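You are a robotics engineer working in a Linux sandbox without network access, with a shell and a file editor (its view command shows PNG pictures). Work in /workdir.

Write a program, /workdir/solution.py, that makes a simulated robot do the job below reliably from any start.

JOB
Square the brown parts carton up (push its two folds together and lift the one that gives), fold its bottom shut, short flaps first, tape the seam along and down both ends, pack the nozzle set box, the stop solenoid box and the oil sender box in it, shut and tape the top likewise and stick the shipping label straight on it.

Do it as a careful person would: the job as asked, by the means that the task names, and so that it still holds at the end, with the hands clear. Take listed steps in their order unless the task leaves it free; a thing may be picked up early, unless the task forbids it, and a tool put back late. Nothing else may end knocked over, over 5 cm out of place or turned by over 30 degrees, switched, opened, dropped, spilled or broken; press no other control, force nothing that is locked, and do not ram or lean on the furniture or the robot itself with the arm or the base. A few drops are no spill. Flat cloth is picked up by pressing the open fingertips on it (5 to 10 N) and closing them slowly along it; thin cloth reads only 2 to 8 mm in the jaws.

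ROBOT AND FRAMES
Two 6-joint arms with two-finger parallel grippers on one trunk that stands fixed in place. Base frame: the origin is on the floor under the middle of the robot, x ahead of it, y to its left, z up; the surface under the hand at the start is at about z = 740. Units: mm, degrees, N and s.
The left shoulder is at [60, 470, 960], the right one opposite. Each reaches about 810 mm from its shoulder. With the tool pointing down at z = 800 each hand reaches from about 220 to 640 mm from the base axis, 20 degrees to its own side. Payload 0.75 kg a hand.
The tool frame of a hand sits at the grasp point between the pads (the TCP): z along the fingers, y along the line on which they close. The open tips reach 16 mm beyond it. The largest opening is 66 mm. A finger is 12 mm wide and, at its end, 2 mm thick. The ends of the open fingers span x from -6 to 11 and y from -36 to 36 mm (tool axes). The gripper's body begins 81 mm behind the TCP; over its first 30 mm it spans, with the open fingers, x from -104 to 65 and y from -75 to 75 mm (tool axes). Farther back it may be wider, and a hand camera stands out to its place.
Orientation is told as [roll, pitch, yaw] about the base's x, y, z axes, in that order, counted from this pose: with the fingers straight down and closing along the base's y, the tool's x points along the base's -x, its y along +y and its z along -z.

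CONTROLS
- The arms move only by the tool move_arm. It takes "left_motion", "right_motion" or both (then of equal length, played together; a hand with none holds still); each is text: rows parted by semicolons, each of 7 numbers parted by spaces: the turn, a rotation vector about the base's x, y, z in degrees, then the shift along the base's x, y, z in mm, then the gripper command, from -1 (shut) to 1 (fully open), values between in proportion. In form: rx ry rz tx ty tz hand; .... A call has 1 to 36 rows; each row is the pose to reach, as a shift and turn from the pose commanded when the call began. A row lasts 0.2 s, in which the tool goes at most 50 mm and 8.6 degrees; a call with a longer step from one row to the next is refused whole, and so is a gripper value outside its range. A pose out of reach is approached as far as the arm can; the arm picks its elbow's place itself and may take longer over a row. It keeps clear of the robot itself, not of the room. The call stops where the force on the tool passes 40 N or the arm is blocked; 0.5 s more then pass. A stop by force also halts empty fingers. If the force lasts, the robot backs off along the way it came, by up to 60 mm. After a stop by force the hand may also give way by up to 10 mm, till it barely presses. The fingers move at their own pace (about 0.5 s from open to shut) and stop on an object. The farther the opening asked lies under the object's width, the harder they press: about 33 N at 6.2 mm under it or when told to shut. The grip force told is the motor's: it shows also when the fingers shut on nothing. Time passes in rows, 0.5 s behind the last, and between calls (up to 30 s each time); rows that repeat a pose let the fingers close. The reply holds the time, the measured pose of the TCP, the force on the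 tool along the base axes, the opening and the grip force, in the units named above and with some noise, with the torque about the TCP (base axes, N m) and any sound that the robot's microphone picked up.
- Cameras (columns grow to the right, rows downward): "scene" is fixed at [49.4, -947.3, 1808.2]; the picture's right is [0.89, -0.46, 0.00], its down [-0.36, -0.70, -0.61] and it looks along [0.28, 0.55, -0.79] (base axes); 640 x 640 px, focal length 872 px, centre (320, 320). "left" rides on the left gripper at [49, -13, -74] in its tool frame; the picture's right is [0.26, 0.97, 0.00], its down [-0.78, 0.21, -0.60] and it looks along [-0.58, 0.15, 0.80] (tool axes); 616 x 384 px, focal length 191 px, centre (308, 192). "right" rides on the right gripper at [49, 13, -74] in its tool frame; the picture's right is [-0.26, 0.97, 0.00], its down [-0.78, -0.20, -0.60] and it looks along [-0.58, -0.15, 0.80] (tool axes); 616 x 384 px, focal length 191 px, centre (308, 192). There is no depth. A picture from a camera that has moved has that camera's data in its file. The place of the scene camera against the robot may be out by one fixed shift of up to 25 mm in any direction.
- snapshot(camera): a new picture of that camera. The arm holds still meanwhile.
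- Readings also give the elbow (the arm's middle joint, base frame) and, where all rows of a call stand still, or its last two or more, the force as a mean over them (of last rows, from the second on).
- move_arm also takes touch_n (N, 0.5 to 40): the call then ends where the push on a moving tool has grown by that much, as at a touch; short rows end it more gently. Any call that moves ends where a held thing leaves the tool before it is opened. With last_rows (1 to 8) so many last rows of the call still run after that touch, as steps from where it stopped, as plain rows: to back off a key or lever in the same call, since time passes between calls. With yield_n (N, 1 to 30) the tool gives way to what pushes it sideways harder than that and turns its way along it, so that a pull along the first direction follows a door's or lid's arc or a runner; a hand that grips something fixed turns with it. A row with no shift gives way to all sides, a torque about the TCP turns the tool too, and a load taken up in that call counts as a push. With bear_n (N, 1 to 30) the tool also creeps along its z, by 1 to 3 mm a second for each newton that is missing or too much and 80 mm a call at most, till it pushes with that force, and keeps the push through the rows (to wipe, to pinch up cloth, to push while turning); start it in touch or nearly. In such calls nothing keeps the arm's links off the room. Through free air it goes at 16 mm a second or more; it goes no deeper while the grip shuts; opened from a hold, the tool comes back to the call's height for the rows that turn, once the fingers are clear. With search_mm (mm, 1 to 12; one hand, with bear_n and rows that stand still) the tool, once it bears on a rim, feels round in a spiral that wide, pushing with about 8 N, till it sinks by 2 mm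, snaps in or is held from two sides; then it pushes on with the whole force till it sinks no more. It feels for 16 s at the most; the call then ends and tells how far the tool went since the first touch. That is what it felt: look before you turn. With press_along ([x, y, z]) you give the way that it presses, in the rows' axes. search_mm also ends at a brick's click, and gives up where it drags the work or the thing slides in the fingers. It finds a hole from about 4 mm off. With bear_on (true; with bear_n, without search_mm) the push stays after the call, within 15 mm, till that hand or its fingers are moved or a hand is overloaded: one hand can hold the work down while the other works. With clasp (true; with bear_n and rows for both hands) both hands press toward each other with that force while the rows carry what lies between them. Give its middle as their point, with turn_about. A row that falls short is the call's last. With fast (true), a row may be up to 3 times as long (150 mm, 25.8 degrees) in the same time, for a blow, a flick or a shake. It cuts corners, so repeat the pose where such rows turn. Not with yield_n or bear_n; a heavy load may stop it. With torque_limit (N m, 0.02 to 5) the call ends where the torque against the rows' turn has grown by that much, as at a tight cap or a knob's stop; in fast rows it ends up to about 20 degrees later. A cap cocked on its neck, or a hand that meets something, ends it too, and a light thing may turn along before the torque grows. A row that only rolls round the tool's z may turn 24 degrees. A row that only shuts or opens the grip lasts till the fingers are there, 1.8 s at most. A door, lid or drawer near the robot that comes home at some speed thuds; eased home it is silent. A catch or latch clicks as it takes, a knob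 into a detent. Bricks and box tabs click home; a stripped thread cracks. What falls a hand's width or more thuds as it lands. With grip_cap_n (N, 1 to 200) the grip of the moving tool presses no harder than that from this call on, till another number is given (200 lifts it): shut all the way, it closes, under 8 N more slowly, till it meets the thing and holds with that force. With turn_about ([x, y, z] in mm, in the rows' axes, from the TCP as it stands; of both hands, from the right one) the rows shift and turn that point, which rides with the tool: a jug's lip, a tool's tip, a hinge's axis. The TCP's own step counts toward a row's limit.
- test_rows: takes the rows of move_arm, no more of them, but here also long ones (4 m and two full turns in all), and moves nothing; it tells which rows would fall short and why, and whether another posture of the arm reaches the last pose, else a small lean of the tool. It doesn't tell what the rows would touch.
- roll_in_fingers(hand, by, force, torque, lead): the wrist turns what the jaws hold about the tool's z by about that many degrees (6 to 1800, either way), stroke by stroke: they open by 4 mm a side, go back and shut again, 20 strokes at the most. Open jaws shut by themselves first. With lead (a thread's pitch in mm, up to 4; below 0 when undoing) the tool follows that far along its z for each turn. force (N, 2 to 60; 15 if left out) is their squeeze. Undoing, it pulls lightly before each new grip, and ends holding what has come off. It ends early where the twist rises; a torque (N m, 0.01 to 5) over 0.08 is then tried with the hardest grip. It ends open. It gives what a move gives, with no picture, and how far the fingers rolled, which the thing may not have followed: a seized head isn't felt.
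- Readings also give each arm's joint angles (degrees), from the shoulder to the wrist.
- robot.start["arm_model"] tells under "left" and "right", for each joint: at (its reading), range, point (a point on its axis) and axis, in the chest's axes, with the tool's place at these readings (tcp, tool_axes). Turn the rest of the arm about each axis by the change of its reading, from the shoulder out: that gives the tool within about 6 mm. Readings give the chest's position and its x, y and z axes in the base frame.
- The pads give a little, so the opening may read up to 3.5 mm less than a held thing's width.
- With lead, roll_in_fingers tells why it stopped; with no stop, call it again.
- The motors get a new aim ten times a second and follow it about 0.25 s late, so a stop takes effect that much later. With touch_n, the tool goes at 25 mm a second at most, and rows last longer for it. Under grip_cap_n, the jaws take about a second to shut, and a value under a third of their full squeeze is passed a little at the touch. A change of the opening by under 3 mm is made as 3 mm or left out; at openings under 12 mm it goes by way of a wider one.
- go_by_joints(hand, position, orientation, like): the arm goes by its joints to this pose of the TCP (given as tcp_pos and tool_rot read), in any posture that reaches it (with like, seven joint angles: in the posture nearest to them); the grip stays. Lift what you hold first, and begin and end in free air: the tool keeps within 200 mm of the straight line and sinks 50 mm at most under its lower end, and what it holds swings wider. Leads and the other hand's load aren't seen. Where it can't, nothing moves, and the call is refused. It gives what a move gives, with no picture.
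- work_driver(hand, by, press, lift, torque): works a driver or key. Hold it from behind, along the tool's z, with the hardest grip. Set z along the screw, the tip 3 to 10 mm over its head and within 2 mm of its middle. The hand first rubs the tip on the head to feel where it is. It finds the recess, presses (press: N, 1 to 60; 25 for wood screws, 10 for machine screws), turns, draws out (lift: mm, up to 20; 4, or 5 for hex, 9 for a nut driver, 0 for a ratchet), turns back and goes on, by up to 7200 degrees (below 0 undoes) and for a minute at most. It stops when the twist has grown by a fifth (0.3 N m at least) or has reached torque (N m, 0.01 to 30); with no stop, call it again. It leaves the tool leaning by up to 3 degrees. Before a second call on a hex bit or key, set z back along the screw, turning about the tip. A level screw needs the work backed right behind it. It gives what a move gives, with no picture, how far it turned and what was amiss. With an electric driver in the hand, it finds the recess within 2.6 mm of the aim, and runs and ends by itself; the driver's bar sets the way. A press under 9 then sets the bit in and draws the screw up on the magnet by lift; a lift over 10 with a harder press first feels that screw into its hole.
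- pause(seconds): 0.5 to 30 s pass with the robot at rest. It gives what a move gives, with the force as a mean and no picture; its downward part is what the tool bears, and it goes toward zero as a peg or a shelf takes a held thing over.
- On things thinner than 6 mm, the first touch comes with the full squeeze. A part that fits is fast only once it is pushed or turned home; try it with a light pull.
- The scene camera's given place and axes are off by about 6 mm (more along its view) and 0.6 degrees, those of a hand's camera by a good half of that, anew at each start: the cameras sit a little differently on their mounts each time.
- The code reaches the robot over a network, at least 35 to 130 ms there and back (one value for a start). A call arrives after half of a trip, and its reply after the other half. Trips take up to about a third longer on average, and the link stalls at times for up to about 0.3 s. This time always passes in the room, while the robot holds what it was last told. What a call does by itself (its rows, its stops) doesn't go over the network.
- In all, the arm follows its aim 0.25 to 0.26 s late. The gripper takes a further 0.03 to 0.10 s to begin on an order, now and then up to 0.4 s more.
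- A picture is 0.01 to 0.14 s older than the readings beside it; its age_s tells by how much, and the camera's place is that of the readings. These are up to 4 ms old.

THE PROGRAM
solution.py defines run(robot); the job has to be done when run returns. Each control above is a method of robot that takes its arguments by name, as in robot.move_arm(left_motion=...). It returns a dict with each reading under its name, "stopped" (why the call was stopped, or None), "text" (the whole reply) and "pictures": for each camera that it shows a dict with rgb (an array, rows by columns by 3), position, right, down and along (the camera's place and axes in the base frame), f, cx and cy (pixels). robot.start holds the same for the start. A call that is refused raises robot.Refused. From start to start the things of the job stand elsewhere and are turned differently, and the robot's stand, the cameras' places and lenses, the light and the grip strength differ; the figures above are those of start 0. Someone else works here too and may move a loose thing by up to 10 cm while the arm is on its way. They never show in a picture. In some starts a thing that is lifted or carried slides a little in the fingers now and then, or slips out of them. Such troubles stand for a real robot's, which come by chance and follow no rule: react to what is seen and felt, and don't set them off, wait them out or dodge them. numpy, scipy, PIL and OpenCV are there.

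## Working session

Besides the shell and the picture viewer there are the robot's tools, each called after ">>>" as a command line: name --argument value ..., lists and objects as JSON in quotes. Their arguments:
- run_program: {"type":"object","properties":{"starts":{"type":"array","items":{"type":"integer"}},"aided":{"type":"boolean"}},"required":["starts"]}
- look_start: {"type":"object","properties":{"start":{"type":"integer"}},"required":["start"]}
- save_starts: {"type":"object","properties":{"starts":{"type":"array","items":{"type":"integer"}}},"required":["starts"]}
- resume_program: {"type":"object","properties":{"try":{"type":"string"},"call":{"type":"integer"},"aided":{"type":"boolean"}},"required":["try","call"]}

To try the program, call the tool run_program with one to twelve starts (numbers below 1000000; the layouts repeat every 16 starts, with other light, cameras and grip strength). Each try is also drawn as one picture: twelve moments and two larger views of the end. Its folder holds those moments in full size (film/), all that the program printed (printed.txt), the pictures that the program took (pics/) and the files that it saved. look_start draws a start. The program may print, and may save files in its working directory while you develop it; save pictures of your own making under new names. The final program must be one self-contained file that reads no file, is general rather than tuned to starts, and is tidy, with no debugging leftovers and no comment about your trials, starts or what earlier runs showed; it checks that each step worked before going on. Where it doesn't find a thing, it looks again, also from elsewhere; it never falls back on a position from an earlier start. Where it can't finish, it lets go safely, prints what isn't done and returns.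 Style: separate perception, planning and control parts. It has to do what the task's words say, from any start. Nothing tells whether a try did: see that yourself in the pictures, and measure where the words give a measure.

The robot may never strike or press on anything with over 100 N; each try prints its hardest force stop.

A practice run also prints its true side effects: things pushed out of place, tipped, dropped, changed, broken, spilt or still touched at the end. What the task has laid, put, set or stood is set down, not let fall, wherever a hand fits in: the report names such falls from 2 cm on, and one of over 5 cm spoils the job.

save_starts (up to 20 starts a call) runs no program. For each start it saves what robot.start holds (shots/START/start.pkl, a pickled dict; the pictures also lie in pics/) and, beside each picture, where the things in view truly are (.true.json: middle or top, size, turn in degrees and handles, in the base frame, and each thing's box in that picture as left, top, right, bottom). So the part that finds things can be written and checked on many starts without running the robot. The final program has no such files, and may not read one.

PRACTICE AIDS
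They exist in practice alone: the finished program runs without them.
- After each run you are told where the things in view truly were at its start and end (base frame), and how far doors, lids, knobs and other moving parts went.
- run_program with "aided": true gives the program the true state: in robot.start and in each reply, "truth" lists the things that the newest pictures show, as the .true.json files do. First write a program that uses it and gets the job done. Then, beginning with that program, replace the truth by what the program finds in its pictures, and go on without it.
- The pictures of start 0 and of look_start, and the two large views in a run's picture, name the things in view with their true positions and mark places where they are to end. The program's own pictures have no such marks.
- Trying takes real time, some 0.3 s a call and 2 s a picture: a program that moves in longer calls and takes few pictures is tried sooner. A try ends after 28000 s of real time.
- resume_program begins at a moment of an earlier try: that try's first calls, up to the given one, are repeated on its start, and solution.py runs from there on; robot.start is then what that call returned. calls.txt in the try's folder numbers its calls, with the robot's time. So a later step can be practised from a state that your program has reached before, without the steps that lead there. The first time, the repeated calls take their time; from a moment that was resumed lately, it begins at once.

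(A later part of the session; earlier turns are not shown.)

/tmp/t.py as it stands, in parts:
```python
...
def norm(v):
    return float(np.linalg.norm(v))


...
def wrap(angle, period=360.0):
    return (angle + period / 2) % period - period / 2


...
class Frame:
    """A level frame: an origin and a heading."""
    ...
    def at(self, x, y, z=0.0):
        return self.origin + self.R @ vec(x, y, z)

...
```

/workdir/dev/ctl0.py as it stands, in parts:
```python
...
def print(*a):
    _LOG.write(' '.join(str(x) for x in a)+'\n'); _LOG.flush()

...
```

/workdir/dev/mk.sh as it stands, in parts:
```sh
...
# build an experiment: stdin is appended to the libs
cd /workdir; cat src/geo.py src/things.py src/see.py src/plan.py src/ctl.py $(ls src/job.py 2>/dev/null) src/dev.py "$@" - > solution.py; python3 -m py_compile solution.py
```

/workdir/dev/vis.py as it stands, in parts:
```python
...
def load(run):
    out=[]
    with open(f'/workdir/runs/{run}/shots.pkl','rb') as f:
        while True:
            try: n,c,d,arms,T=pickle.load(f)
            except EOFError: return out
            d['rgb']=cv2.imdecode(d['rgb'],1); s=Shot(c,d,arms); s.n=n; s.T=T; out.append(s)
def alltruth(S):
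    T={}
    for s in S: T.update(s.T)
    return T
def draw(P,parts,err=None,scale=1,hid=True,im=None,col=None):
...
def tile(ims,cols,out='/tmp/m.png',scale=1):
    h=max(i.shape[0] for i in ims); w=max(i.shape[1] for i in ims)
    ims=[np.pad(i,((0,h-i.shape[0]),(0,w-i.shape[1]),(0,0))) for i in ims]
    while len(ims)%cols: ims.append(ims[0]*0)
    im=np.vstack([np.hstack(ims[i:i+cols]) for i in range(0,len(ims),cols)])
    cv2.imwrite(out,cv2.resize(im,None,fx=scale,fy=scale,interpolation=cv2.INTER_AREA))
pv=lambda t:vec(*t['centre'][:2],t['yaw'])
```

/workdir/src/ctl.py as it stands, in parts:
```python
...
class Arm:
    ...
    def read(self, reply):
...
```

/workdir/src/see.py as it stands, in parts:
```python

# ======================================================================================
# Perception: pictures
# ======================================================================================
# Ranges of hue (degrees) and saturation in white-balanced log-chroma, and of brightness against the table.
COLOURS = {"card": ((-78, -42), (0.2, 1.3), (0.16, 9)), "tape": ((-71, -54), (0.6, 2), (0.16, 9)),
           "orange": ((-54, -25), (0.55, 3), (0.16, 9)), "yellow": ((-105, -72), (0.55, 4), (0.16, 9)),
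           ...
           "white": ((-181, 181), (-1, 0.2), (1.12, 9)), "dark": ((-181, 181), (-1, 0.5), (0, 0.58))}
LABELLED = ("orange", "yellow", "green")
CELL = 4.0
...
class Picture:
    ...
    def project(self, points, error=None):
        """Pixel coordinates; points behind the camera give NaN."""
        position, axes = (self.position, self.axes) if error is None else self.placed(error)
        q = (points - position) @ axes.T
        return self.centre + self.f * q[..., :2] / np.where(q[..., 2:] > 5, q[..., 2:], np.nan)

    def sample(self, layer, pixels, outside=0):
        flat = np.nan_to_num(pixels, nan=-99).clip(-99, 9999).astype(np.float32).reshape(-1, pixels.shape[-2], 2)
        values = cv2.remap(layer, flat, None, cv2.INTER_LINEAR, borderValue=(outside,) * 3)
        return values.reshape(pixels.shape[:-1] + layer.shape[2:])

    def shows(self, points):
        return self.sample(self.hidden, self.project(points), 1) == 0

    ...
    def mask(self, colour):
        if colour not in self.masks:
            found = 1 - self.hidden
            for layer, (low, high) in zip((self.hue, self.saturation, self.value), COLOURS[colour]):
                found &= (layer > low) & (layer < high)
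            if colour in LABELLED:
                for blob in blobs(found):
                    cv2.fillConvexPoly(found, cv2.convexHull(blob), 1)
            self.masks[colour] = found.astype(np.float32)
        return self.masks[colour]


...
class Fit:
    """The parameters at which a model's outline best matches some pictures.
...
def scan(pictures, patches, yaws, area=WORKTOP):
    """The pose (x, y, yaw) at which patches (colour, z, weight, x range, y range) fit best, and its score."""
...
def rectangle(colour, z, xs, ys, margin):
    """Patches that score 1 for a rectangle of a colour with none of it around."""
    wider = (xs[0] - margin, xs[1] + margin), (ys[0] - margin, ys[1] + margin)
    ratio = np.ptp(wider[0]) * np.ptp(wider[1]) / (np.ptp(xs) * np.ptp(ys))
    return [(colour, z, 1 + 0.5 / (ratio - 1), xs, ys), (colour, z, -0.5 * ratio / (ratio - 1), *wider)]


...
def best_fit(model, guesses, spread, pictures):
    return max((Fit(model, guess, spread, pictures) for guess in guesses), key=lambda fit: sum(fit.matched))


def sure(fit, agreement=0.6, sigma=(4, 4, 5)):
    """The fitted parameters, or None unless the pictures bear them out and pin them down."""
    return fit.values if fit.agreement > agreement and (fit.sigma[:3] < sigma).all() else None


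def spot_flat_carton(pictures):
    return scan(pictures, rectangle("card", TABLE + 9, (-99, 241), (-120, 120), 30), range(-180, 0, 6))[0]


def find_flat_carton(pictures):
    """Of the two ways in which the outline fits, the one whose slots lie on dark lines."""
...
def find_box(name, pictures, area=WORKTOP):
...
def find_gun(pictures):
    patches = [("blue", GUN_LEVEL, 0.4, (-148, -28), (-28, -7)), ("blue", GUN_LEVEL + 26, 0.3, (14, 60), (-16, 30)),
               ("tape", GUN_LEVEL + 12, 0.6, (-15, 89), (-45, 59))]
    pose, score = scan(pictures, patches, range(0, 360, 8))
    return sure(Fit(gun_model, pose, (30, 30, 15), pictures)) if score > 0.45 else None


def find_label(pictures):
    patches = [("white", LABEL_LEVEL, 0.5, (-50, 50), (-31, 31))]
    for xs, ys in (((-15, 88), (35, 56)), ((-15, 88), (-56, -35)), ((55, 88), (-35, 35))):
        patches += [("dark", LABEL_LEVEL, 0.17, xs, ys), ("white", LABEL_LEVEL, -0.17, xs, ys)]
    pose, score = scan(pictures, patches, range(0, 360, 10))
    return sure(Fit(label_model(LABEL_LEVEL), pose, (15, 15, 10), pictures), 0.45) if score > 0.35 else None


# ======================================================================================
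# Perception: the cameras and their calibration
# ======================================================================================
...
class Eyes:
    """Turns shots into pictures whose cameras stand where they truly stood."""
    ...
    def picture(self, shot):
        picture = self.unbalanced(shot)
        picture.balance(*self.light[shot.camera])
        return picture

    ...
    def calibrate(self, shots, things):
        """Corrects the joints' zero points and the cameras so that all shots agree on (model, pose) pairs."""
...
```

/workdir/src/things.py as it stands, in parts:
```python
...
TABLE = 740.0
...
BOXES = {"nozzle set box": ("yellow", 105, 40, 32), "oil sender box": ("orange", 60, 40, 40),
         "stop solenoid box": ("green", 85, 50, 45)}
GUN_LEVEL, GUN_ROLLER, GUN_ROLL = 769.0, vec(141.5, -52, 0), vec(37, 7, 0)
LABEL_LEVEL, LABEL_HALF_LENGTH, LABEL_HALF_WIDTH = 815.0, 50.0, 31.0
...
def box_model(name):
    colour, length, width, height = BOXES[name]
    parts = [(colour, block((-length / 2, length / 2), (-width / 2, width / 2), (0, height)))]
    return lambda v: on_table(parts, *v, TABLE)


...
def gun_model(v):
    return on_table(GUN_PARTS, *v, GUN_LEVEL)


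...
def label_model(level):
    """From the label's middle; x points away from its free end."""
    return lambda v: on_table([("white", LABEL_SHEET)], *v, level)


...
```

```bash
cd /workdir; for r in 051 052 053 067 070; do d=$(ls -d runs/${r}* | head -1); echo "### $d"; awk '/^def run/{f=1} f' $d/solution.py; done
```

```text
### runs/051_start2
def run(robot):
    r=Rig(robot); w=Frame((358,-57,915),-12); r.right.opening=0
    r.left.command=(r.left.command[0]-[0,0,12],r.left.command[1])
    r.move(left=holder(w,-30,-16),step=6)
    g=Gun(r)
    G=lambda x,z,l:g.pose(w,x,z,l,0,-5)
    def go(*pts,st=5,look=True,**k):
        r.move(right=[G(*p) for p in pts],step=st,swing=4,**k); show(r,pts[-1],'r')
        if look: T=truth(r); log('     ',roller_true(T,w),T.get('carton',{}).get('centre'))
    go((132,-36,10),st=30,free=True,look=0)
    go((112,-42,10),(85,-42,10),look=0)
    go((85,-15,10),(100,5,10),(100,22,5),look=0)
    go((85,22,0),(85,-3,0),look=0)
    go((25,-3,0))
    r.move(left=[holder(w,-35,15),holder(w,-70,70)],step=15,free=True)
    r.move(left=[side_hold(w,-20,150,70,50),side_hold(w,30,100,50,55)],free=True)
    r.move(left=side_hold(w,30,45,30,55),free=True)
    press(r,'left',side_hold(w,30,45,0,55),-Z,10); state(r)
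    l,d=g.straight(w,25,25); log(l,d); S=lambda l,d:g.pose(w,25,25,l,d,-5)
    r.move(right=[S(0,0),S(l+15,d)],step=20,swing=5,free=True)
    r.move(right=[S(l+4,d),S(l-4,d),S(l-12,d)],step=45,swing=8.1,free=True)
    r.move(right=[S(l-12,0)],step=20,swing=4,free=True); log(fm(r.right.joints))
    go((32,22,-50),free=True)
    go((32,-8,-50),(15,-8,-50),look=0)
    go((15,-14,-50),(-5,-14,-50),look=0)
    go((-5,-20,-50),(-30,-20,-50))
    go((-85,-20,-50))
    go((-125,-10,-50),(-130,-20,-75))
    go((-104,-20,-75))
    go((-98,-20,-75))
    go((-98,-52,-75))
### runs/052_start2
def run(robot):
    r=Rig(robot); w=Frame((358,-57,915),-12); r.right.opening=0; r.left.opening=40
    g=Gun0()
    G=lambda x,z,l:g.pose(w,x,z,l,0,-5)
    def go(*pts,st=5,look=True,**k):
        r.move(right=[G(*p) for p in pts],step=st,swing=3,**k); show(r,pts[-1],'r')
        if look: T=truth(r); log('     ',roller_true(T,w),T.get('carton',{}).get('centre'))
    go((-104,-50,-55))
    go((-104,-50,-42))
    go((-106,-50,-32))
    go((-108,-50,-22))
    go((-108,-60,-22))
    go((-150,-60,-22))
    go((-170,0,-22),st=15)
### runs/053_start2
def run(robot):
    r=Rig(robot); w=Frame((358,-57,915),-12); r.right.opening=0; r.left.opening=40
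    g=Gun0()
    r.move(left=(r.left.p+[0,30,60],None),right=g.pose(w,-160,70,-30),step=20,free=True)
    r.travel(left=(vec(380,300,1050),TOOL_DOWN,60))
    l,d=g.straight(w,-20,80); log(l,d); S=lambda l,d:g.pose(w,-20,80,l,d)
    r.move(right=[S(l-12,d)],step=30,swing=5,free=True)
    r.move(right=[S(l-4,d),S(l+4,d),S(l+15,d)],step=45,swing=8.1,free=True); log(fm(r.right.joints))
    r.move(right=[S(0,0)],free=True); log(fm(r.right.joints))
    G=turn(Z,29); R=G@g.G.T; p=vec(398,-516,769)+G@ROLLER-R@g.roller
    r.travel(right=(p+[0,0,150],R,0)); log(gun_in_tool(r,'right'))
    r.move(right=(p+[0,0,25],R),free=True); log(truth(r,'right')['blue tape gun'])
    r.move(right=(p+[0,0,-5],R),step=5); show(r,'down','r'); log(truth(r,'right')['blue tape gun'])
    r.move(right=(None,None,50),dwell=3); r.move(right=(p+[0,0,10],R),step=10); r.move(right=(p+[0,0,150],R),free=True); log(truth(r,'right')['blue tape gun'])
    f=true_frame(r,0); log(f.origin,f.yaw)
    def C(z,t,ro,gap): return dict(left=clasp_pose(f.at(0,0,z),f,1,t,ro,gap,0),right=clasp_pose(f.at(0,0,z),f,-1,t,ro,gap,60))
    r.travel(**C(1000,45,0,110)); r.move(**C(855,45,0,100),free=True); r.settle(**C(855,45,0,90)); state(r)
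    r.move(**C(855,45,0,66),step=4); show(r,'clasp'); state(r)
    r.move(**C(925,45,0,66),step=15); show(r,'lift'); state(r)
    for a in (30,60,90,120,150,180):
        pts=[C(925,45*cos(b),-b,66) for b in np.linspace(a-30,a,7)[1:]]
        r.move(left=[p['left'] for p in pts],right=[p['right'] for p in pts]); show(r,a); 
        if a%90==0: state(r)
    r.move(**C(815,-45,-180,66),step=15); r.move(**C(798,-45,-180,66),step=4); show(r,'down'); state(r)
    r.move(**C(800,-45,-180,95),step=8); r.move(**C(1000,-45,-180,120),free=True); state(r)
### runs/067_start2
def run(robot):
    r=Rig(robot); r.right.opening=60; r.left.opening=60
    r.travel(right=(vec(400,-350,1050),TOOL_DOWN,60))
    f=true_frame(r,740); log(f.origin,f.yaw)
    def C(x,z,ro,g): return dict(left=clasp_hand(f.at(x,0,z),f,1,ro,g),right=clasp_hand(f.at(x,0,z),f,-1,ro,g))
    def path(pts,**k):
        P=[C(*p) for p in pts]; r.move(left=[p['left'] for p in P],right=[p['right'] for p in P],**k); T=truth(r)
        b=T['carton back wall']; ax=vec(*b['axis'])
        log(pts[-1],fm(r.left.lag()),fm(r.right.lag()),fm(r.left.force),fm(r.right.force),"front",fm(vec(*T['carton']['centre'])-r.left.p),'back',fm(vec(*b['centre'])-r.right.p),'rot %.0f side %.0f'%(math.degrees(math.atan2(ax@f.x,ax[2])),math.degrees(math.asin(ax@f.y))))
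        return T
    r.travel(**C(-35,260,270,105)); r.move(**C(-35,140,270,92),free=True); r.settle(**C(-35,140,270,88))
    path([(-35,140,270,70)],step=4)
    path([(-35,165,270,70)],step=10)
    path([(-35+50*k/12,165+55*sin(k*15)-5*k/12,270-7.5*k,70) for k in range(1,13)],swing=8)
    path([(15,134,180,70)],step=4)
    path([(15,136,180,92)],step=8,free=True)
    T=path([(15,300,180,120)],free=True)
    r.travel(left=(vec(330,250,1000),TOOL_DOWN,60),right=(vec(300,-300,1080),TOOL_DOWN,40))
    T=truth(r); a=vec(*T['carton']['centre']); b=vec(*T['carton back wall']['centre']); c=(a+b)/2; ax=vec(*T['carton back wall']['axis'])
    g=Frame((c[0],c[1],740),wrap(heading(ax),180)); log(g.origin,g.yaw)
    R0=tool_axes(g.x,-Z); Rp=lambda d:turn(g.y,d)@R0
    m=-117
    r.travel(right=(g.at(m-40,0,260),Rp(30),46)); r.move(right=(g.at(m-25,0,205),Rp(10)),free=True); show(r,'pre','r'); log(r.right.joints)
    r.move(right=[(g.at(m+20,0,205),Rp(5)),(g.at(m+60,0,205),R0)],step=15,free=True); r.settle(right=(g.at(m+82,0,205),R0)); show(r,'in','r'); state(r)
    r.move(right=(None,None,0),dwell=4); show(r,'grip','r'); state(r)
    k=Frame((350,-190,740),-8)
    R2=turn(Z,k.yaw-g.yaw)@Rp(90)
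    r.move(right=[(g.at(m+82,0,250),R0),(g.at(m+110,0,300),Rp(35))],step=20,swing=5); state(r)
    r.move(right=[(g.at(m+170,0,270),Rp(75)),(k.at(102,0,140),R2)],step=20,swing=5,free=True); state(r)
    r.move(right=(k.at(102,0,87),R2),step=5,dwell=1); show(r,'down','r'); state(r)
    r.move(right=(None,None,30),dwell=2); r.move(right=(k.at(102,0,230),R2),free=True); state(r)
    w=true_frame(r,847); log(w.origin,w.yaw)
    r.travel(right=pusher(w,-w.y,72,10,130,22,50),left=pusher(w,w.y,72,10,130,22,50))
    both(r,w,-w.y,72,[(16,85)],22,50,free=True); both(r,w,-w.y,72,[(16,50)],22,50,step=10); show(r); state(r)
    for pts in ([(-10,48),(-35,35)],[(-48,10)],[(-48,-5)],[(-45,-15)]):
        both(r,w,-w.y,72,pts,22,50,step=8); show(r,pts[-1]); state(r)
    both(r,w,-w.y,72,[(-35,40),(-30,110)],22,50,step=15,free=True); state(r)
### runs/070_start2
def run(robot):
    r=Rig(robot); r.right.opening=30; r.left.opening=60
    w=true_frame(r,847); log(w.origin,w.yaw)
    R=tool_axes(-Z,w.y)
    def bend(a,rr=30,op=0): return (w.at(0,-72-rr*sin(a),rr*cos(a)),turn(w.x,a)@R,op)
    RL=clasp_hand(w.origin,w,1,270,0,5)[1]
    r.travel(right=bend(0,120,46),left=(w.at(0,110,140),RL,50)); r.settle(right=bend(0,85)[:2],left=(w.at(0,52,100),RL))
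    r.move(right=bend(0,30,46),left=(w.at(0,52,79),RL),step=15,free=True); r.move(right=bend(0),dwell=3); show(r,'pinch')
    r.move(right=[bend(a) for a in range(5,76,5)]); show(r,'bent'); state(r)
    r.move(right=[bend(a) for a in (65,55,45)]); r.move(right=bend(45,30,46),dwell=2); r.move(right=[bend(45,100,46),bend(20,160,46)],left=[(w.at(0,52,100),RL),(w.at(0,150,160),RL)],step=20,free=True); state(r)
    w=true_frame(r,847); log(w.origin,w.yaw)
    for name,e,off,sg in (('nozzle set box',-12,12,-1),('oil sender box',12,5,1),('stop solenoid box',0,10,0)):
        stage(r,name); w=true_frame(r,847); R2=pack(r,name,w,e,off)
        if sg: shove(r,w,R2,name,e,sg)
        else: r.move(right=(vec(*w.at(0,-8)[:2],950),R2),step=20,free=True)
        T={**truth(r,'right'),**state(r)}; w=true_frame(r,847,T); log(w.origin,w.yaw,[(n[:3],fm(w.local(vec(*T[n]['centre']))),round(T[n]['yaw']-w.yaw)) for n in BOX if n in T])
        assert w.local(vec(*T[name]['centre']))[1]<50
```

```bash
cd /workdir; cat > /tmp/d2.py <<'EOF'
exec(open('/workdir/dev/vis.py').read())
import pickle
out={}
for st in (0,1,3,4,8,9,10,11,12,13,14,15):
    S=load(f'072_start{st}'); T=alltruth(S)
    E=Eyes(S); P=[E.picture(s) for s in S]
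    f1=E.calibrate(S,[(flat_carton,spot_flat_carton(P))]); P=[E.picture(s) for s in S]
    o=[st]
    for n in BOXES:
        colour,l,w,h=BOXES[n]
        pose,score=scan(P,rectangle(colour,TABLE+h/2,(-l/2,l/2),(-w/2,w/2),25),range(0,180,15))
        f=best_fit(box_model(n),[pose+(0,0,d) for d in (0,45,90,-45)],(30,30,45),P)
        tr=[pv(s.T[n]) for s in S if n in s.T]
        mv=norm((tr[0]-tr[-1])[:2])
        o.append('%s s%.2f a%.2f sg%s d%s mv%.0f|'%(colour[:3],score,f.agreement,f.sigma.round(1),(f.values-tr[-1])[:2].round(),mv))
    patches = [("white", LABEL_LEVEL, 0.5, (-50, 50), (-31, 31))]
    for xs, ys in (((-15, 88), (35, 56)), ((-15, 88), (-56, -35)), ((55, 88), (-35, 35))):
        patches += [("dark", LABEL_LEVEL, 0.17, xs, ys), ("white", LABEL_LEVEL, -0.17, xs, ys)]
    pose, score = scan(P, patches, range(0, 360, 10))
    f=Fit(label_model(LABEL_LEVEL), pose, (15, 15, 10), P)
    o.append('L s%.2f a%.2f %s %s %s'%(score,f.agreement,f.sigma.round(1),f.values.round(),pv(T['shipping label'])))
    print(*o)
EOF
python3 /tmp/d2.py
```

```text
0 yel s0.54 a0.57 sg[0.9 1.1 0.7] d[2. 4.] mv0| ora s0.42 a0.51 sg[1.1 1.3 1.6] d[1. 7.] mv0| gre s0.88 a0.91 sg[0.8 1.  0.6] d[3. 5.] mv0| L s0.51 a0.11 [3.  2.3 3. ] [373. 245.  91.] [ 541.   13. -116.]
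1 yel s0.94 a0.90 sg[1.4 1.4 1. ] d[10.  0.] mv0| ora s0.82 a0.86 sg[1.  1.1 1.4] d[10. -3.] mv0| gre s0.79 a0.89 sg[0.9 1.  0.7] d[ 8. -0.] mv0| L s0.56 a0.95 [1.1 0.9 0.6] [526. 196. 178.] [517. 198. -91.]
3 yel s0.85 a0.92 sg[1.1 1.4 0.7] d[-1.  2.] mv0| ora s0.82 a0.78 sg[1.3 1.3 1.6] d[ 1. -3.] mv0| gre s0.85 a0.90 sg[1.  1.2 0.6] d[-0.  1.] mv0| L s0.51 a0.00 [15.  14.9 10. ] [ 248. -449.  180.] [ 570.  246. -113.]
4 yel s0.85 a0.94 sg[0.7 0.8 0.5] d[-8. -5.] mv0| ora s0.63 a0.78 sg[0.8 0.9 0.8] d[-10.  -5.] mv0| gre s0.76 a0.90 sg[0.7 0.8 0.6] d[-9. -4.] mv0| L s0.48 a0.05 [3.1 3.9 4.3] [ 218. -517.  179.] [583. 225. -80.]
8 yel s0.86 a0.89 sg[0.7 0.7 0.5] d[5. 0.] mv0| ora s0.87 a0.92 sg[0.8 0.8 0.9] d[7. 1.] mv0| gre s0.82 a0.95 sg[0.8 0.8 0.7] d[ 6. -2.] mv0| L s0.52 a0.97 [0.9 0.8 0.6] [561. 154. 189.] [554. 155. -80.]
9 yel s0.74 a0.93 sg[0.7 0.8 0.4] d[-0. -0.] mv0| ora s0.83 a0.92 sg[0.7 0.8 0.8] d[-0.  1.] mv0| gre s0.81 a0.92 sg[0.7 0.8 0.4] d[0. 1.] mv0| L s0.50 a0.97 [0.8 0.7 0.4] [530. 180. 200.] [530. 179. -70.]
10 yel s0.76 a0.87 sg[0.8 1.  0.8] d[5. 3.] mv0| ora s0.80 a0.86 sg[1.  1.1 1.6] d[ 6. -2.] mv0| gre s0.82 a0.95 sg[0.7 0.9 0.7] d[4. 1.] mv0| L s0.53 a0.95 [0.9 0.9 0.6] [493. 113. 213.] [488. 113. -56.]
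11 yel s0.48 a0.54 sg[0.8 1.1 0.7] d[ 3. -0.] mv0| ora s0.63 a0.63 sg[0.9 1.1 1.6] d[4. 0.] mv0| gre s0.81 a0.87 sg[1. 1. 1.] d[ 4. -3.] mv0| L s0.52 a0.97 [0.9 0.8 0.5] [497. 115. 187.] [493. 115. -82.]
12 yel s0.84 a0.92 sg[0.9 1.1 0.6] d[ 5. -1.] mv0| ora s0.84 a0.81 sg[1.  1.1 1.4] d[ 5. -5.] mv0| gre s0.82 a0.97 sg[0.7 0.9 0.6] d[ 3. -2.] mv0| L s0.48 a0.26 [2.8 1.9 2.8] [328. 268. 170.] [ 458.  111. -100.]
13 yel s0.66 a0.38 sg[1.6 1.7 2.1] d[-22. -19.] mv0| ora s0.76 a0.75 sg[0.8 0.9 1.1] d[-1. 10.] mv0| gre s0.79 a0.80 sg[1.  0.9 0.9] d[-2. 11.] mv0| L s0.45 a0.11 [2.2 1.9 3.6] [ 389. -601.  284.] [382. 253. -98.]
14 yel s0.87 a0.95 sg[0.9 1.  0.7] d[4. 5.] mv0| ora s0.89 a0.89 sg[0.9 1.  1. ] d[3. 6.] mv0| gre s0.72 a0.77 sg[1.  1.1 0.8] d[3. 6.] mv0| L s0.54 a0.13 [1.4 3.1 2.7] [ 233. -708.  180.] [ 432.  165. -108.]
15 yel s0.48 a0.55 sg[0.9 1.1 1. ] d[ 3. -0.] mv0| ora s0.57 a0.50 sg[1.1 1.2 1.7] d[2. 2.] mv0| gre s0.91 a0.95 sg[0.7 1.  0.5] d[ 4. -1.] mv0| L s0.55 a0.05 [4.2 2.1 6.6] [374. 230. 100.] [523.  23. -91.]
```

```bash
cd /workdir; cat > /tmp/d3.py <<'EOF'
exec(open('/workdir/dev/vis.py').read())
ims=[]
for st,ks in ((0,(0,1,3,6)),(13,(0,1,3,6))):
    S=load(f'072_start{st}'); T=alltruth(S)
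    E=Eyes(S); P=[E.picture(s) for s in S]
    f1=E.calibrate(S,[(flat_carton,spot_flat_carton(P))]); P=[E.picture(s) for s in S]
    print([s.camera for s in S])
    parts=[p for n in BOXES for p in box_model(n)(pv(T[n]))]+label_model(LABEL_LEVEL)(pv(T['shipping label'])+(0,0,-90))
    L=[i for i,s in enumerate(S) if s.camera=='left']
    for k in L[:2]:
        im=draw(P[k],parts); ims.append(im)
        m=np.zeros_like(im)
        for c,col in (('yellow',(0,255,255)),('orange',(0,128,255)),('green',(0,255,0)),('white',(255,255,255)),('dark',(90,90,90)),('card',(60,90,140))): m[P[k].mask(c)>0]=col
        ims.append(m)
tile(ims,2)
EOF
python3 /tmp/d3.py
```

```text
['left', 'right', 'scene', 'left', 'right', 'left', 'right', 'left', 'right', 'left', 'right', 'scene', 'left', 'right']
['left', 'right', 'scene', 'left', 'right', 'left', 'right', 'left', 'right', 'left', 'right', 'scene', 'left', 'right']
```

View /tmp/m.png

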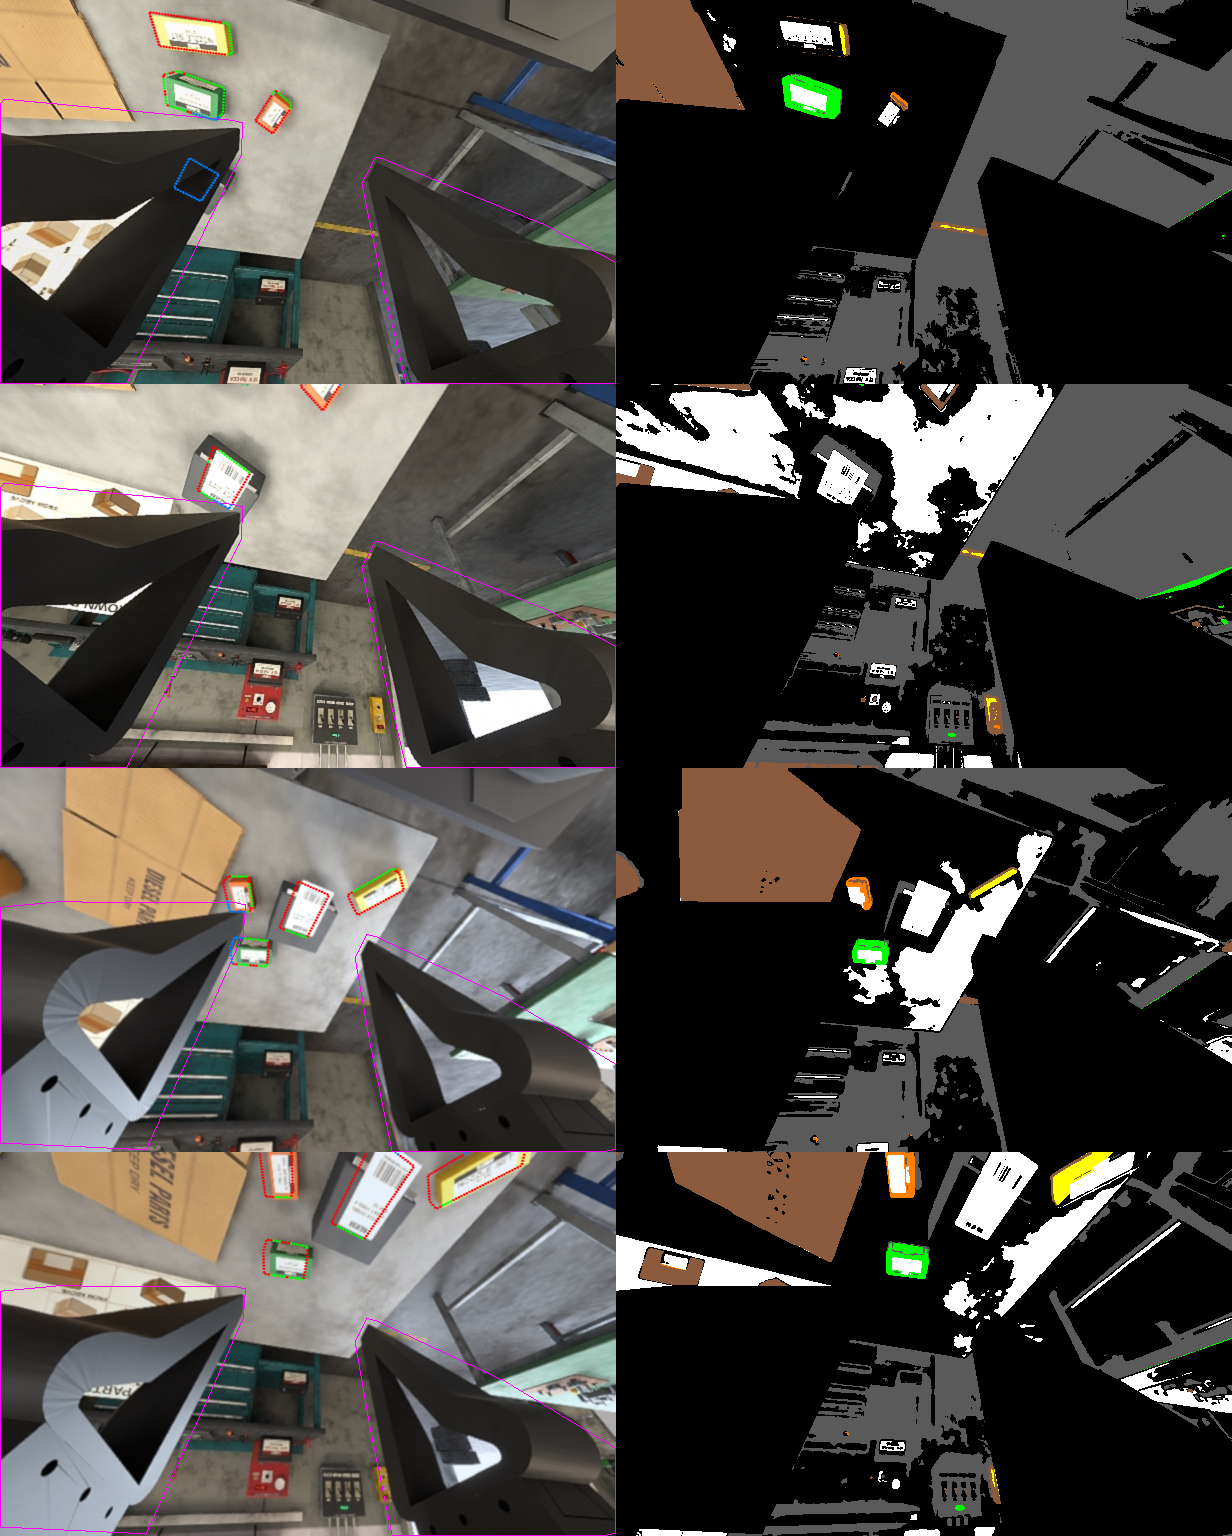

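```bash
cd /workdir; cat > /tmp/d4.py <<'EOF'
exec(open('/workdir/dev/vis.py').read())
import pickle
C={}
for st in (0,1,3,4,8,9,10,11,12,13,14,15):
    S=load(f'072_start{st}'); T=alltruth(S)
    E=Eyes(S); P=[E.picture(s) for s in S]
    f1=E.calibrate(S,[(flat_carton,spot_flat_carton(P))]); P=[E.picture(s) for s in S]
    fc=find_flat_carton(P); sh=(fc-pv(T['carton']))[:2]
    C[st]=(E,sh)
    o=[st]
    for n in ('nozzle set box','oil sender box'):
        colour,l,w,h=BOXES[n]; f=Frame((*(pv(T[n])[:2]+sh),740+h),T[n]['yaw'])
        pts=np.array([f.at(sg*(l/2-5),y) for sg in (1,-1) for y in np.linspace(-w/2+6,w/2-6,6)])
        v=[]
        for p,s in zip(P,S):
            k=p.shows(pts)
            if k.any() and s.camera!='scene':
                px=p.project(pts)[k]; v.append(np.column_stack([p.sample(p.hue,px),p.sample(p.saturation,px),p.sample(p.value,px),p.sample(p.rgb,px)]))
        v=np.vstack(v); v=v[v[:,1]>np.percentile(v[:,1],40)]; m=np.median(v,axis=0); o.append('%s h%.0f s%.2f v%.2f %s|'%(colour[:3],*m[:3],m[3:].round()))
    for nm,f,pts in (('card',Frame((*fc[:2],749),fc[2]),[(u,v) for u in (-50,0,80,200) for v in (-90,90)]),('lab',Frame((*(pv(T['shipping label'])[:2]+sh),815),T['shipping label']['yaw']-90),[(u,v) for u in (-30,0,30) for v in (-24,24)]),('feed',Frame((*(pv(T['shipping label'])[:2]+sh),815),T['shipping label']['yaw']-90),[(u,v) for u in (20,50,70) for v in (-45,45)])):
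        pts=np.array([f.at(*q) for q in pts]); v=[]
        for p,s in zip(P,S):
            k=p.shows(pts)
            if k.any() and s.camera!='scene':
                px=p.project(pts)[k]; v.append(np.column_stack([p.sample(p.hue,px),p.sample(p.saturation,px),p.sample(p.value,px)]))
        m=np.median(np.vstack(v),axis=0); o.append('%s h%.0f s%.2f v%.2f|'%(nm,*m))
    print(*o,[int(E.light[c][1]) for c in E.light])
pickle.dump(C,open('/tmp/C.pkl','wb'))
EOF
python3 /tmp/d4.py
```

```text
0 yel h-87 s0.63 v1.48 [248. 233. 119.]| ora h-42 s0.56 v1.35 [241. 149.  93.]| card h-58 s0.38 v1.22| lab h107 s0.07 v1.38| feed h100 s0.01 v0.90| [156, 185, 162]
1 yel h-85 s0.88 v1.58 [253. 218.  85.]| ora h-41 s0.64 v1.51 [239. 138.  80.]| card h-58 s0.39 v1.35| lab h134 s0.07 v1.57| feed h69 s0.02 v0.79| [120, 160, 154]
3 yel h-83 s0.83 v1.67 [251. 225.  98.]| ora h-40 s0.71 v1.45 [229. 132.  90.]| card h-57 s0.38 v1.29| lab h-23 s0.01 v1.67| feed h117 s0.04 v1.05| [142, 150, 158]
4 yel h-81 s1.03 v1.78 [244. 202.  68.]| ora h-25 s0.41 v1.61 [219. 148. 115.]| card h-59 s0.39 v1.37| lab h106 s0.04 v1.79| feed h120 s0.06 v0.76| [119, 135, 141]
8 yel h-83 s0.90 v1.56 [255. 218.  85.]| ora h-42 s0.79 v1.51 [235. 123.  72.]| card h-58 s0.39 v1.43| lab h136 s0.06 v1.56| feed h46 s0.02 v0.78| [128, 163, 137]
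9 yel h-81 s1.00 v1.74 [241. 199.  68.]| ora h-40 s0.85 v1.65 [228. 112.  59.]| card h-59 s0.39 v1.27| lab h118 s0.06 v1.74| feed h95 s0.04 v0.85| [123, 138, 137]
10 yel h-82 s0.88 v1.63 [253. 213.  80.]| ora h-42 s0.68 v1.56 [242. 136.  77.]| card h-58 s0.39 v1.33| lab h129 s0.07 v1.58| feed h11 s0.01 v1.00| [144, 155, 156]
11 yel h-92 s0.48 v1.33 [254. 247. 142.]| ora h-42 s0.51 v1.31 [249. 163. 107.]| card h-58 s0.36 v1.27| lab h127 s0.05 v1.33| feed h15 s0.01 v0.88| [164, 191, 162]
12 yel h-85 s0.92 v1.56 [254. 222.  76.]| ora h-42 s0.63 v1.52 [245. 141.  80.]| card h-59 s0.39 v1.33| lab h118 s0.11 v1.56| feed h95 s0.03 v0.90| [143, 162, 155]
13 yel h-90 s0.42 v1.40 [228. 218. 143.]| ora h-39 s0.61 v1.48 [242. 142.  90.]| card h-59 s0.39 v1.32| lab h127 s0.06 v1.55| feed h117 s0.05 v0.86| [156, 161, 163]
14 yel h-85 s0.95 v1.65 [254. 211.  72.]| ora h-42 s0.89 v1.61 [249. 115.  55.]| card h-59 s0.43 v1.36| lab h136 s0.11 v1.65| feed h112 s0.05 v1.06| [118, 154, 134]
15 yel h-87 s0.63 v1.44 [237. 218. 109.]| ora h-35 s0.53 v1.28 [215. 142.  92.]| card h-58 s0.37 v1.25| lab h135 s0.05 v1.47| feed h64 s0.02 v0.81| [162, 167, 163]
```

```bash
cd /workdir; python3 - <<'EOF'
import re
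s=open('src/see.py').read()
old=s[s.index('COLOURS = {'):s.index('LABELLED =')]
new='''COLOURS = {"card": ((-74, -46), (0.2, 1.3), (0.16, 9)), "tape": ((-71, -54), (0.55, 2), (0.16, 9)),
           "orange": ((-51, -15), (0.36, 3), (0.16, 9)), "yellow": ((-108, -73), (0.3, 4), (0.16, 9)),
           "green": ((-170, -125), (0.3, 3), (0.16, 9)), "blue": ((118, 155), (0.25, 0.9), (0.2, 9)),
           "white": ((-181, 181), (-1, 0.2), (0.9, 9)), "dark": ((-181, 181), (-1, 0.5), (0, 0.58))}
'''
s=s.replace(old,new)
s=s.replace('''            self.masks[colour] = found.astype(np.float32)
''','''            strength = np.clip((self.value - 0.9) / 0.45, 0, 1) if colour == "white" else 1
            self.masks[colour] = (found * strength).astype(np.float32)
''')
old=s[s.index('def find_label'):s.index('# ======================================================================================\n# Perception: the cameras')]
new='''def find_label(pictures):
    """The label on its feeder, which faces the robot's side of the table."""
    patches = [("white", LABEL_LEVEL, 1.0, (-50, 50), (-31, 31))]
    patches += [("white", LABEL_LEVEL, -0.33, xs, ys)
                for xs, ys in (((-15, 88), (35, 56)), ((-15, 88), (-56, -35)), ((55, 88), (-35, 35)))]
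    pose, score = scan(pictures, patches, range(-80, 81, 10))
    return sure(Fit(label_model(LABEL_LEVEL), pose, (15, 15, 10), pictures), 0.45) if score > 0.35 else None


'''
s=s.replace(old,new)
open('src/see.py','w').write(s)
EOF
cat > /tmp/d1.py <<'EOF'
exec(open('/workdir/dev/vis.py').read())
def err(p,t,per=360):
    if p is None: return 'NONE'
    if t is None: return '?'+str(p)
    d=p-pv(t); d[2]=wrap(d[2],per); return '%.0f,%.0f,%.0f'%tuple(d)
LAY={}
for st in (0,1,3,4,8,9,10,11,12,13,14,15):
    S=load(f'072_start{st}'); T=alltruth(S); t0=time.time()
    LAY[st]={n:pv(T[n]).tolist() for n in T if 'carton ' not in n}
    E=Eyes(S); P=[E.picture(s) for s in S]
    f1=E.calibrate(S,[(flat_carton,spot_flat_carton(P))]); P=[E.picture(s) for s in S]
    def findall(P): return dict(carton=find_flat_carton(P),gun=find_gun(P),label=find_label(P),**{n:find_box(n,P) for n in BOXES})
    D=findall(P); M=dict(carton=flat_carton,gun=gun_model,label=label_model(LABEL_LEVEL),**{n:box_model(n) for n in BOXES})
    ks=[k for k in D if D[k] is not None]
    f2=E.calibrate(S,[(M[k],D[k]) for k in ks]); D.update(zip(ks,f2.values.reshape(-1,3)))
    if D['label'] is not None: D['label']=D['label']-(0,0,90)
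    print(st,'%.2f %.2f'%(f1.agreement,f2.agreement),'C',err(D['carton'],T['carton']),'G',err(D['gun'],T.get('blue tape gun')),'L',err(D['label'],T['shipping label']),'B',*[err(D[n],T[n],180) for n in BOXES],round(time.time()-t0,1),LAY[st].get('leaflet'))
json.dump(LAY,open('/workdir/dev/lay.json','w'))
EOF
python3 /tmp/d1.py
```

```text
0 0.98 0.91 C 3,2,-0 G 3,1,0 L 4,4,0 B 3,3,0 2,4,-0 3,3,-0 7.1 None
1 0.99 0.92 C 6,-4,0 G 4,-6,1 L 7,-3,-1 B 7,-3,0 7,-3,-1 7,-2,-0 6.5 None
3 0.98 0.97 C -5,-1,0 G NONE L -4,1,1 B -6,2,-0 -4,-0,-2 -5,2,-0 5.9 None
4 0.92 0.93 C -5,-2,-0 G -3,-1,0 L -7,1,-0 B -6,-0,0 -7,0,0 -6,0,-0 6.2 None
8 0.99 0.95 C -0,0,-0 G -1,-0,-0 L 1,0,-0 B 1,0,-0 1,1,-0 2,-1,-0 6.6 None
9 0.96 0.93 C -2,0,0 G 1,2,-0 L -2,3,0 B -2,2,1 -2,2,1 -3,4,0 6.9 None
10 0.99 0.92 C 0,-1,-0 G -1,-3,0 L 1,1,0 B 0,2,0 1,-1,-0 0,1,-1 6.5 None
11 0.98 0.92 C 1,-2,-0 G -1,-4,0 L 1,1,-1 B 0,-0,-0 0,0,0 1,-1,1 6.3 None
12 0.99 0.92 C 0,-3,-0 G -3,-5,1 L 2,-2,-0 B 3,-1,-1 2,-3,-0 1,-2,0 6.4 None
13 0.96 0.88 C 0,8,0 G 3,10,1 L -3,9,1 B -5,8,1 -1,10,1 -3,12,1 6.8 None
14 0.97 0.91 C 2,4,1 G 2,4,1 L 1,5,1 B 2,4,0 0,5,1 1,5,-0 6.0 None
15 0.97 0.92 C 0,0,0 G ?[ 392.4 -683.9    5.8] L -2,3,0 B -3,1,1 -4,3,0 -1,-1,0 6.2 None
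```

```bash
cd /workdir; cat > /tmp/d3.py <<'EOF'
exec(open('/workdir/dev/vis.py').read())
ims=[]
for st in (3,):
    S=load(f'072_start{st}'); T=alltruth(S)
    E=Eyes(S); P=[E.picture(s) for s in S]
    f1=E.calibrate(S,[(flat_carton,spot_flat_carton(P))]); P=[E.picture(s) for s in S]
    patches = [("blue", GUN_LEVEL, 0.4, (-148, -28), (-28, -7)), ("blue", GUN_LEVEL + 26, 0.3, (14, 60), (-16, 30)),
               ("tape", GUN_LEVEL + 12, 0.6, (-15, 89), (-45, 59))]
    pose, score = scan(P, patches, range(0, 360, 8)); f=Fit(gun_model, pose, (30, 30, 15), P); print(pose,score,f.values,f.agreement,f.sigma,pv(T['blue tape gun']))
    parts=gun_model(f.values)
    L=[i for i,s in enumerate(S) if s.camera=='right']
    for k in L[:2]:
        im=draw(P[k],parts); ims.append(im)
        m=np.zeros_like(im)
        for c,col in (('card',(60,90,140)),('tape',(0,128,255)),('blue',(255,0,0))): m[P[k].mask(c)>0]=col
        ims.append(m)
tile(ims,2)
EOF
python3 /tmp/d3.py
```

```text
[ 436. -384.    0.] 0.881912350654602 [ 435.8 -384.3   -1.5] 0.5963302752293578 [0.7 0.7 0.3] [ 439. -383.   -1.]
```

View /tmp/m.png

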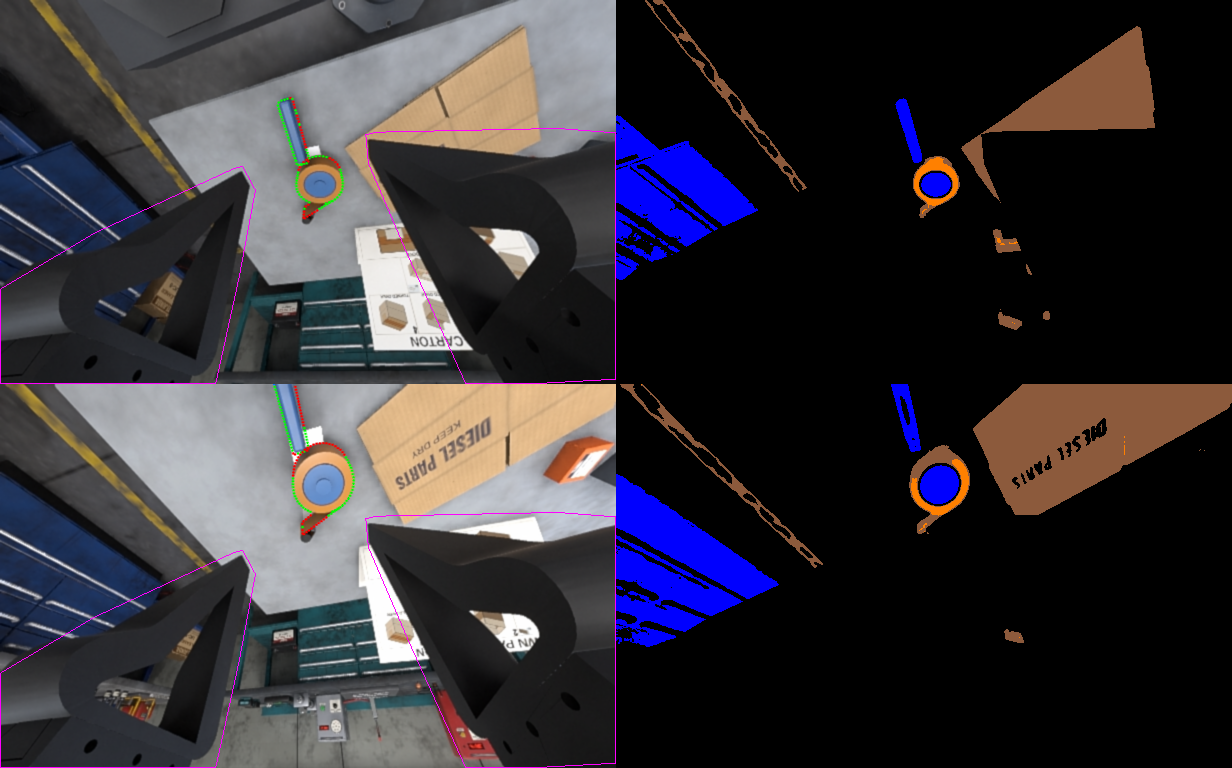

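```bash
cd /workdir; for r in 020 021 022; do d=$(ls -d runs/${r}* | head -1); echo "### $d"; head -c 300 $d/calls.txt | head -2; [ $r != 020 ] && awk '/^def run/{f=1} f' $d/solution.py | head -12; cut -c1-150 $d/printed.txt | grep -v '^#' | head -24; done; cat runs/020_start2/calls.txt | sed -n 20,50p | cut -c1-60 | tr '\n' ';'
```

```text
### runs/020_start2
1 0.1 s snapshot
2 3.3 s move_arm
### runs/021_start2
1 0.1 s snapshot
2 3.3 s move_arm
def run(robot):
    a=Arms(robot); q=Sq((390,-56),-87); a.grip['left']=-1
    RR=tool_axes(-q.u,Z)
    if RR[0,0]>0: RR=tool_axes(-q.u,-Z)
    Rp=lambda uu,z,g=.6:tip(q.P(uu,0,z),RR,g)
    a.go(right=[q.R(190,190,60),Rp(150,150),Rp(125,105)],left=[q.L(-140,150,40),q.L(-125,100,52)],rot=6); a.show('ready')
    a.settle(right=Rp(112,105)[:2],left=q.L(-112,100,52)[:2]); a.show(); a.state()
    a.go(right=(None,None),left=(None,None),hold=10,bear_n=7,clasp=True); a.show('clasp'); a.state()
    a.go(right=(a.cmd['right'][0]+Z*80,None),left=(a.cmd['left'][0]+Z*80,None),step=8,bear_n=7,clasp=True); a.show('up'); a.state()
    a.go(right=(None,turn(-q.u,90)@a.cmd['right'][1]),left=(None,None),rot=5,bear_n=7,clasp=True); a.show('rot'); print(a.state().get('carton'))
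    p,R=a.cmd['right']; R2=turn(q.v,-25)@R
    if R2[2,2]>0: R2=turn(q.v,25)@R
### runs/022_start2
1 0.1 s snapshot
2 3.3 s move_arm
def run(robot):
    a=Arms(robot); q=Sq((390,-56),-87); a.grip['left']=-1
    R0=tool_axes(q.v,-Z)
    a.go(left=([330,200,1000],tool_axes([-0.2,-.8,-.55],[-1,0,0]),1))
    a.go(right=[([330,-200,1010],tool_axes([0.2,0.2,-1],[-1,0,0]),0),(q.P(15,-160,200),turn(q.u,-30)@R0,0),(q.P(15,-155,149),R0,0)]); a.show(); print(a.now['right_joint angles']); a.state(); a.snap('right'); a.snap('left')
    a.settle(right=(q.P(15,-140,148),R0))
    a.go(right=(a.cmd['right'][0]+q.v*70,None),step=15);a.settle(right=(q.P(15,-54,148),R0)); a.show('in'); a.state()
    a.go(right=(None,None,-1),hold=4); a.show('grip'); a.state()
    R1=turn(-q.u,90)@R0; R2=TOOL_DOWN
    a.go(right=[(q.P(15,-54,200),R0),(q.P(15,-40,260),turn(-q.u,35)@R0)],step=20,rot=5); a.show(); print(a.state().get('carton'))
    a.go(right=[(q.P(15,0,260),R1),([370,-132,970],R2)],step=20,rot=5); a.show(); print(a.state().get('carton'))
    a.go(right=([370,-132,914],R2),step=5,hold=2); a.show(); print(a.state().get('carton'))
20 30.3 s snapshot;21 32.1 s move_arm;22 32.1 s snapshot;23 33.5 s move_arm;24 33.6 s snapshot;25 35.5 s move_arm;26 35.5 s snapshot;27 37.3 s move_arm;28 37.3 s snapshot;29 38.5 s move_arm;30 38.6 s snapshot;31 40.2 s move_arm;32 40.3 s snapshot;33 42.5 s move_arm;34 42.5 s snapshot;35 46.9 s move_arm;36 47.0 s snapshot;
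```

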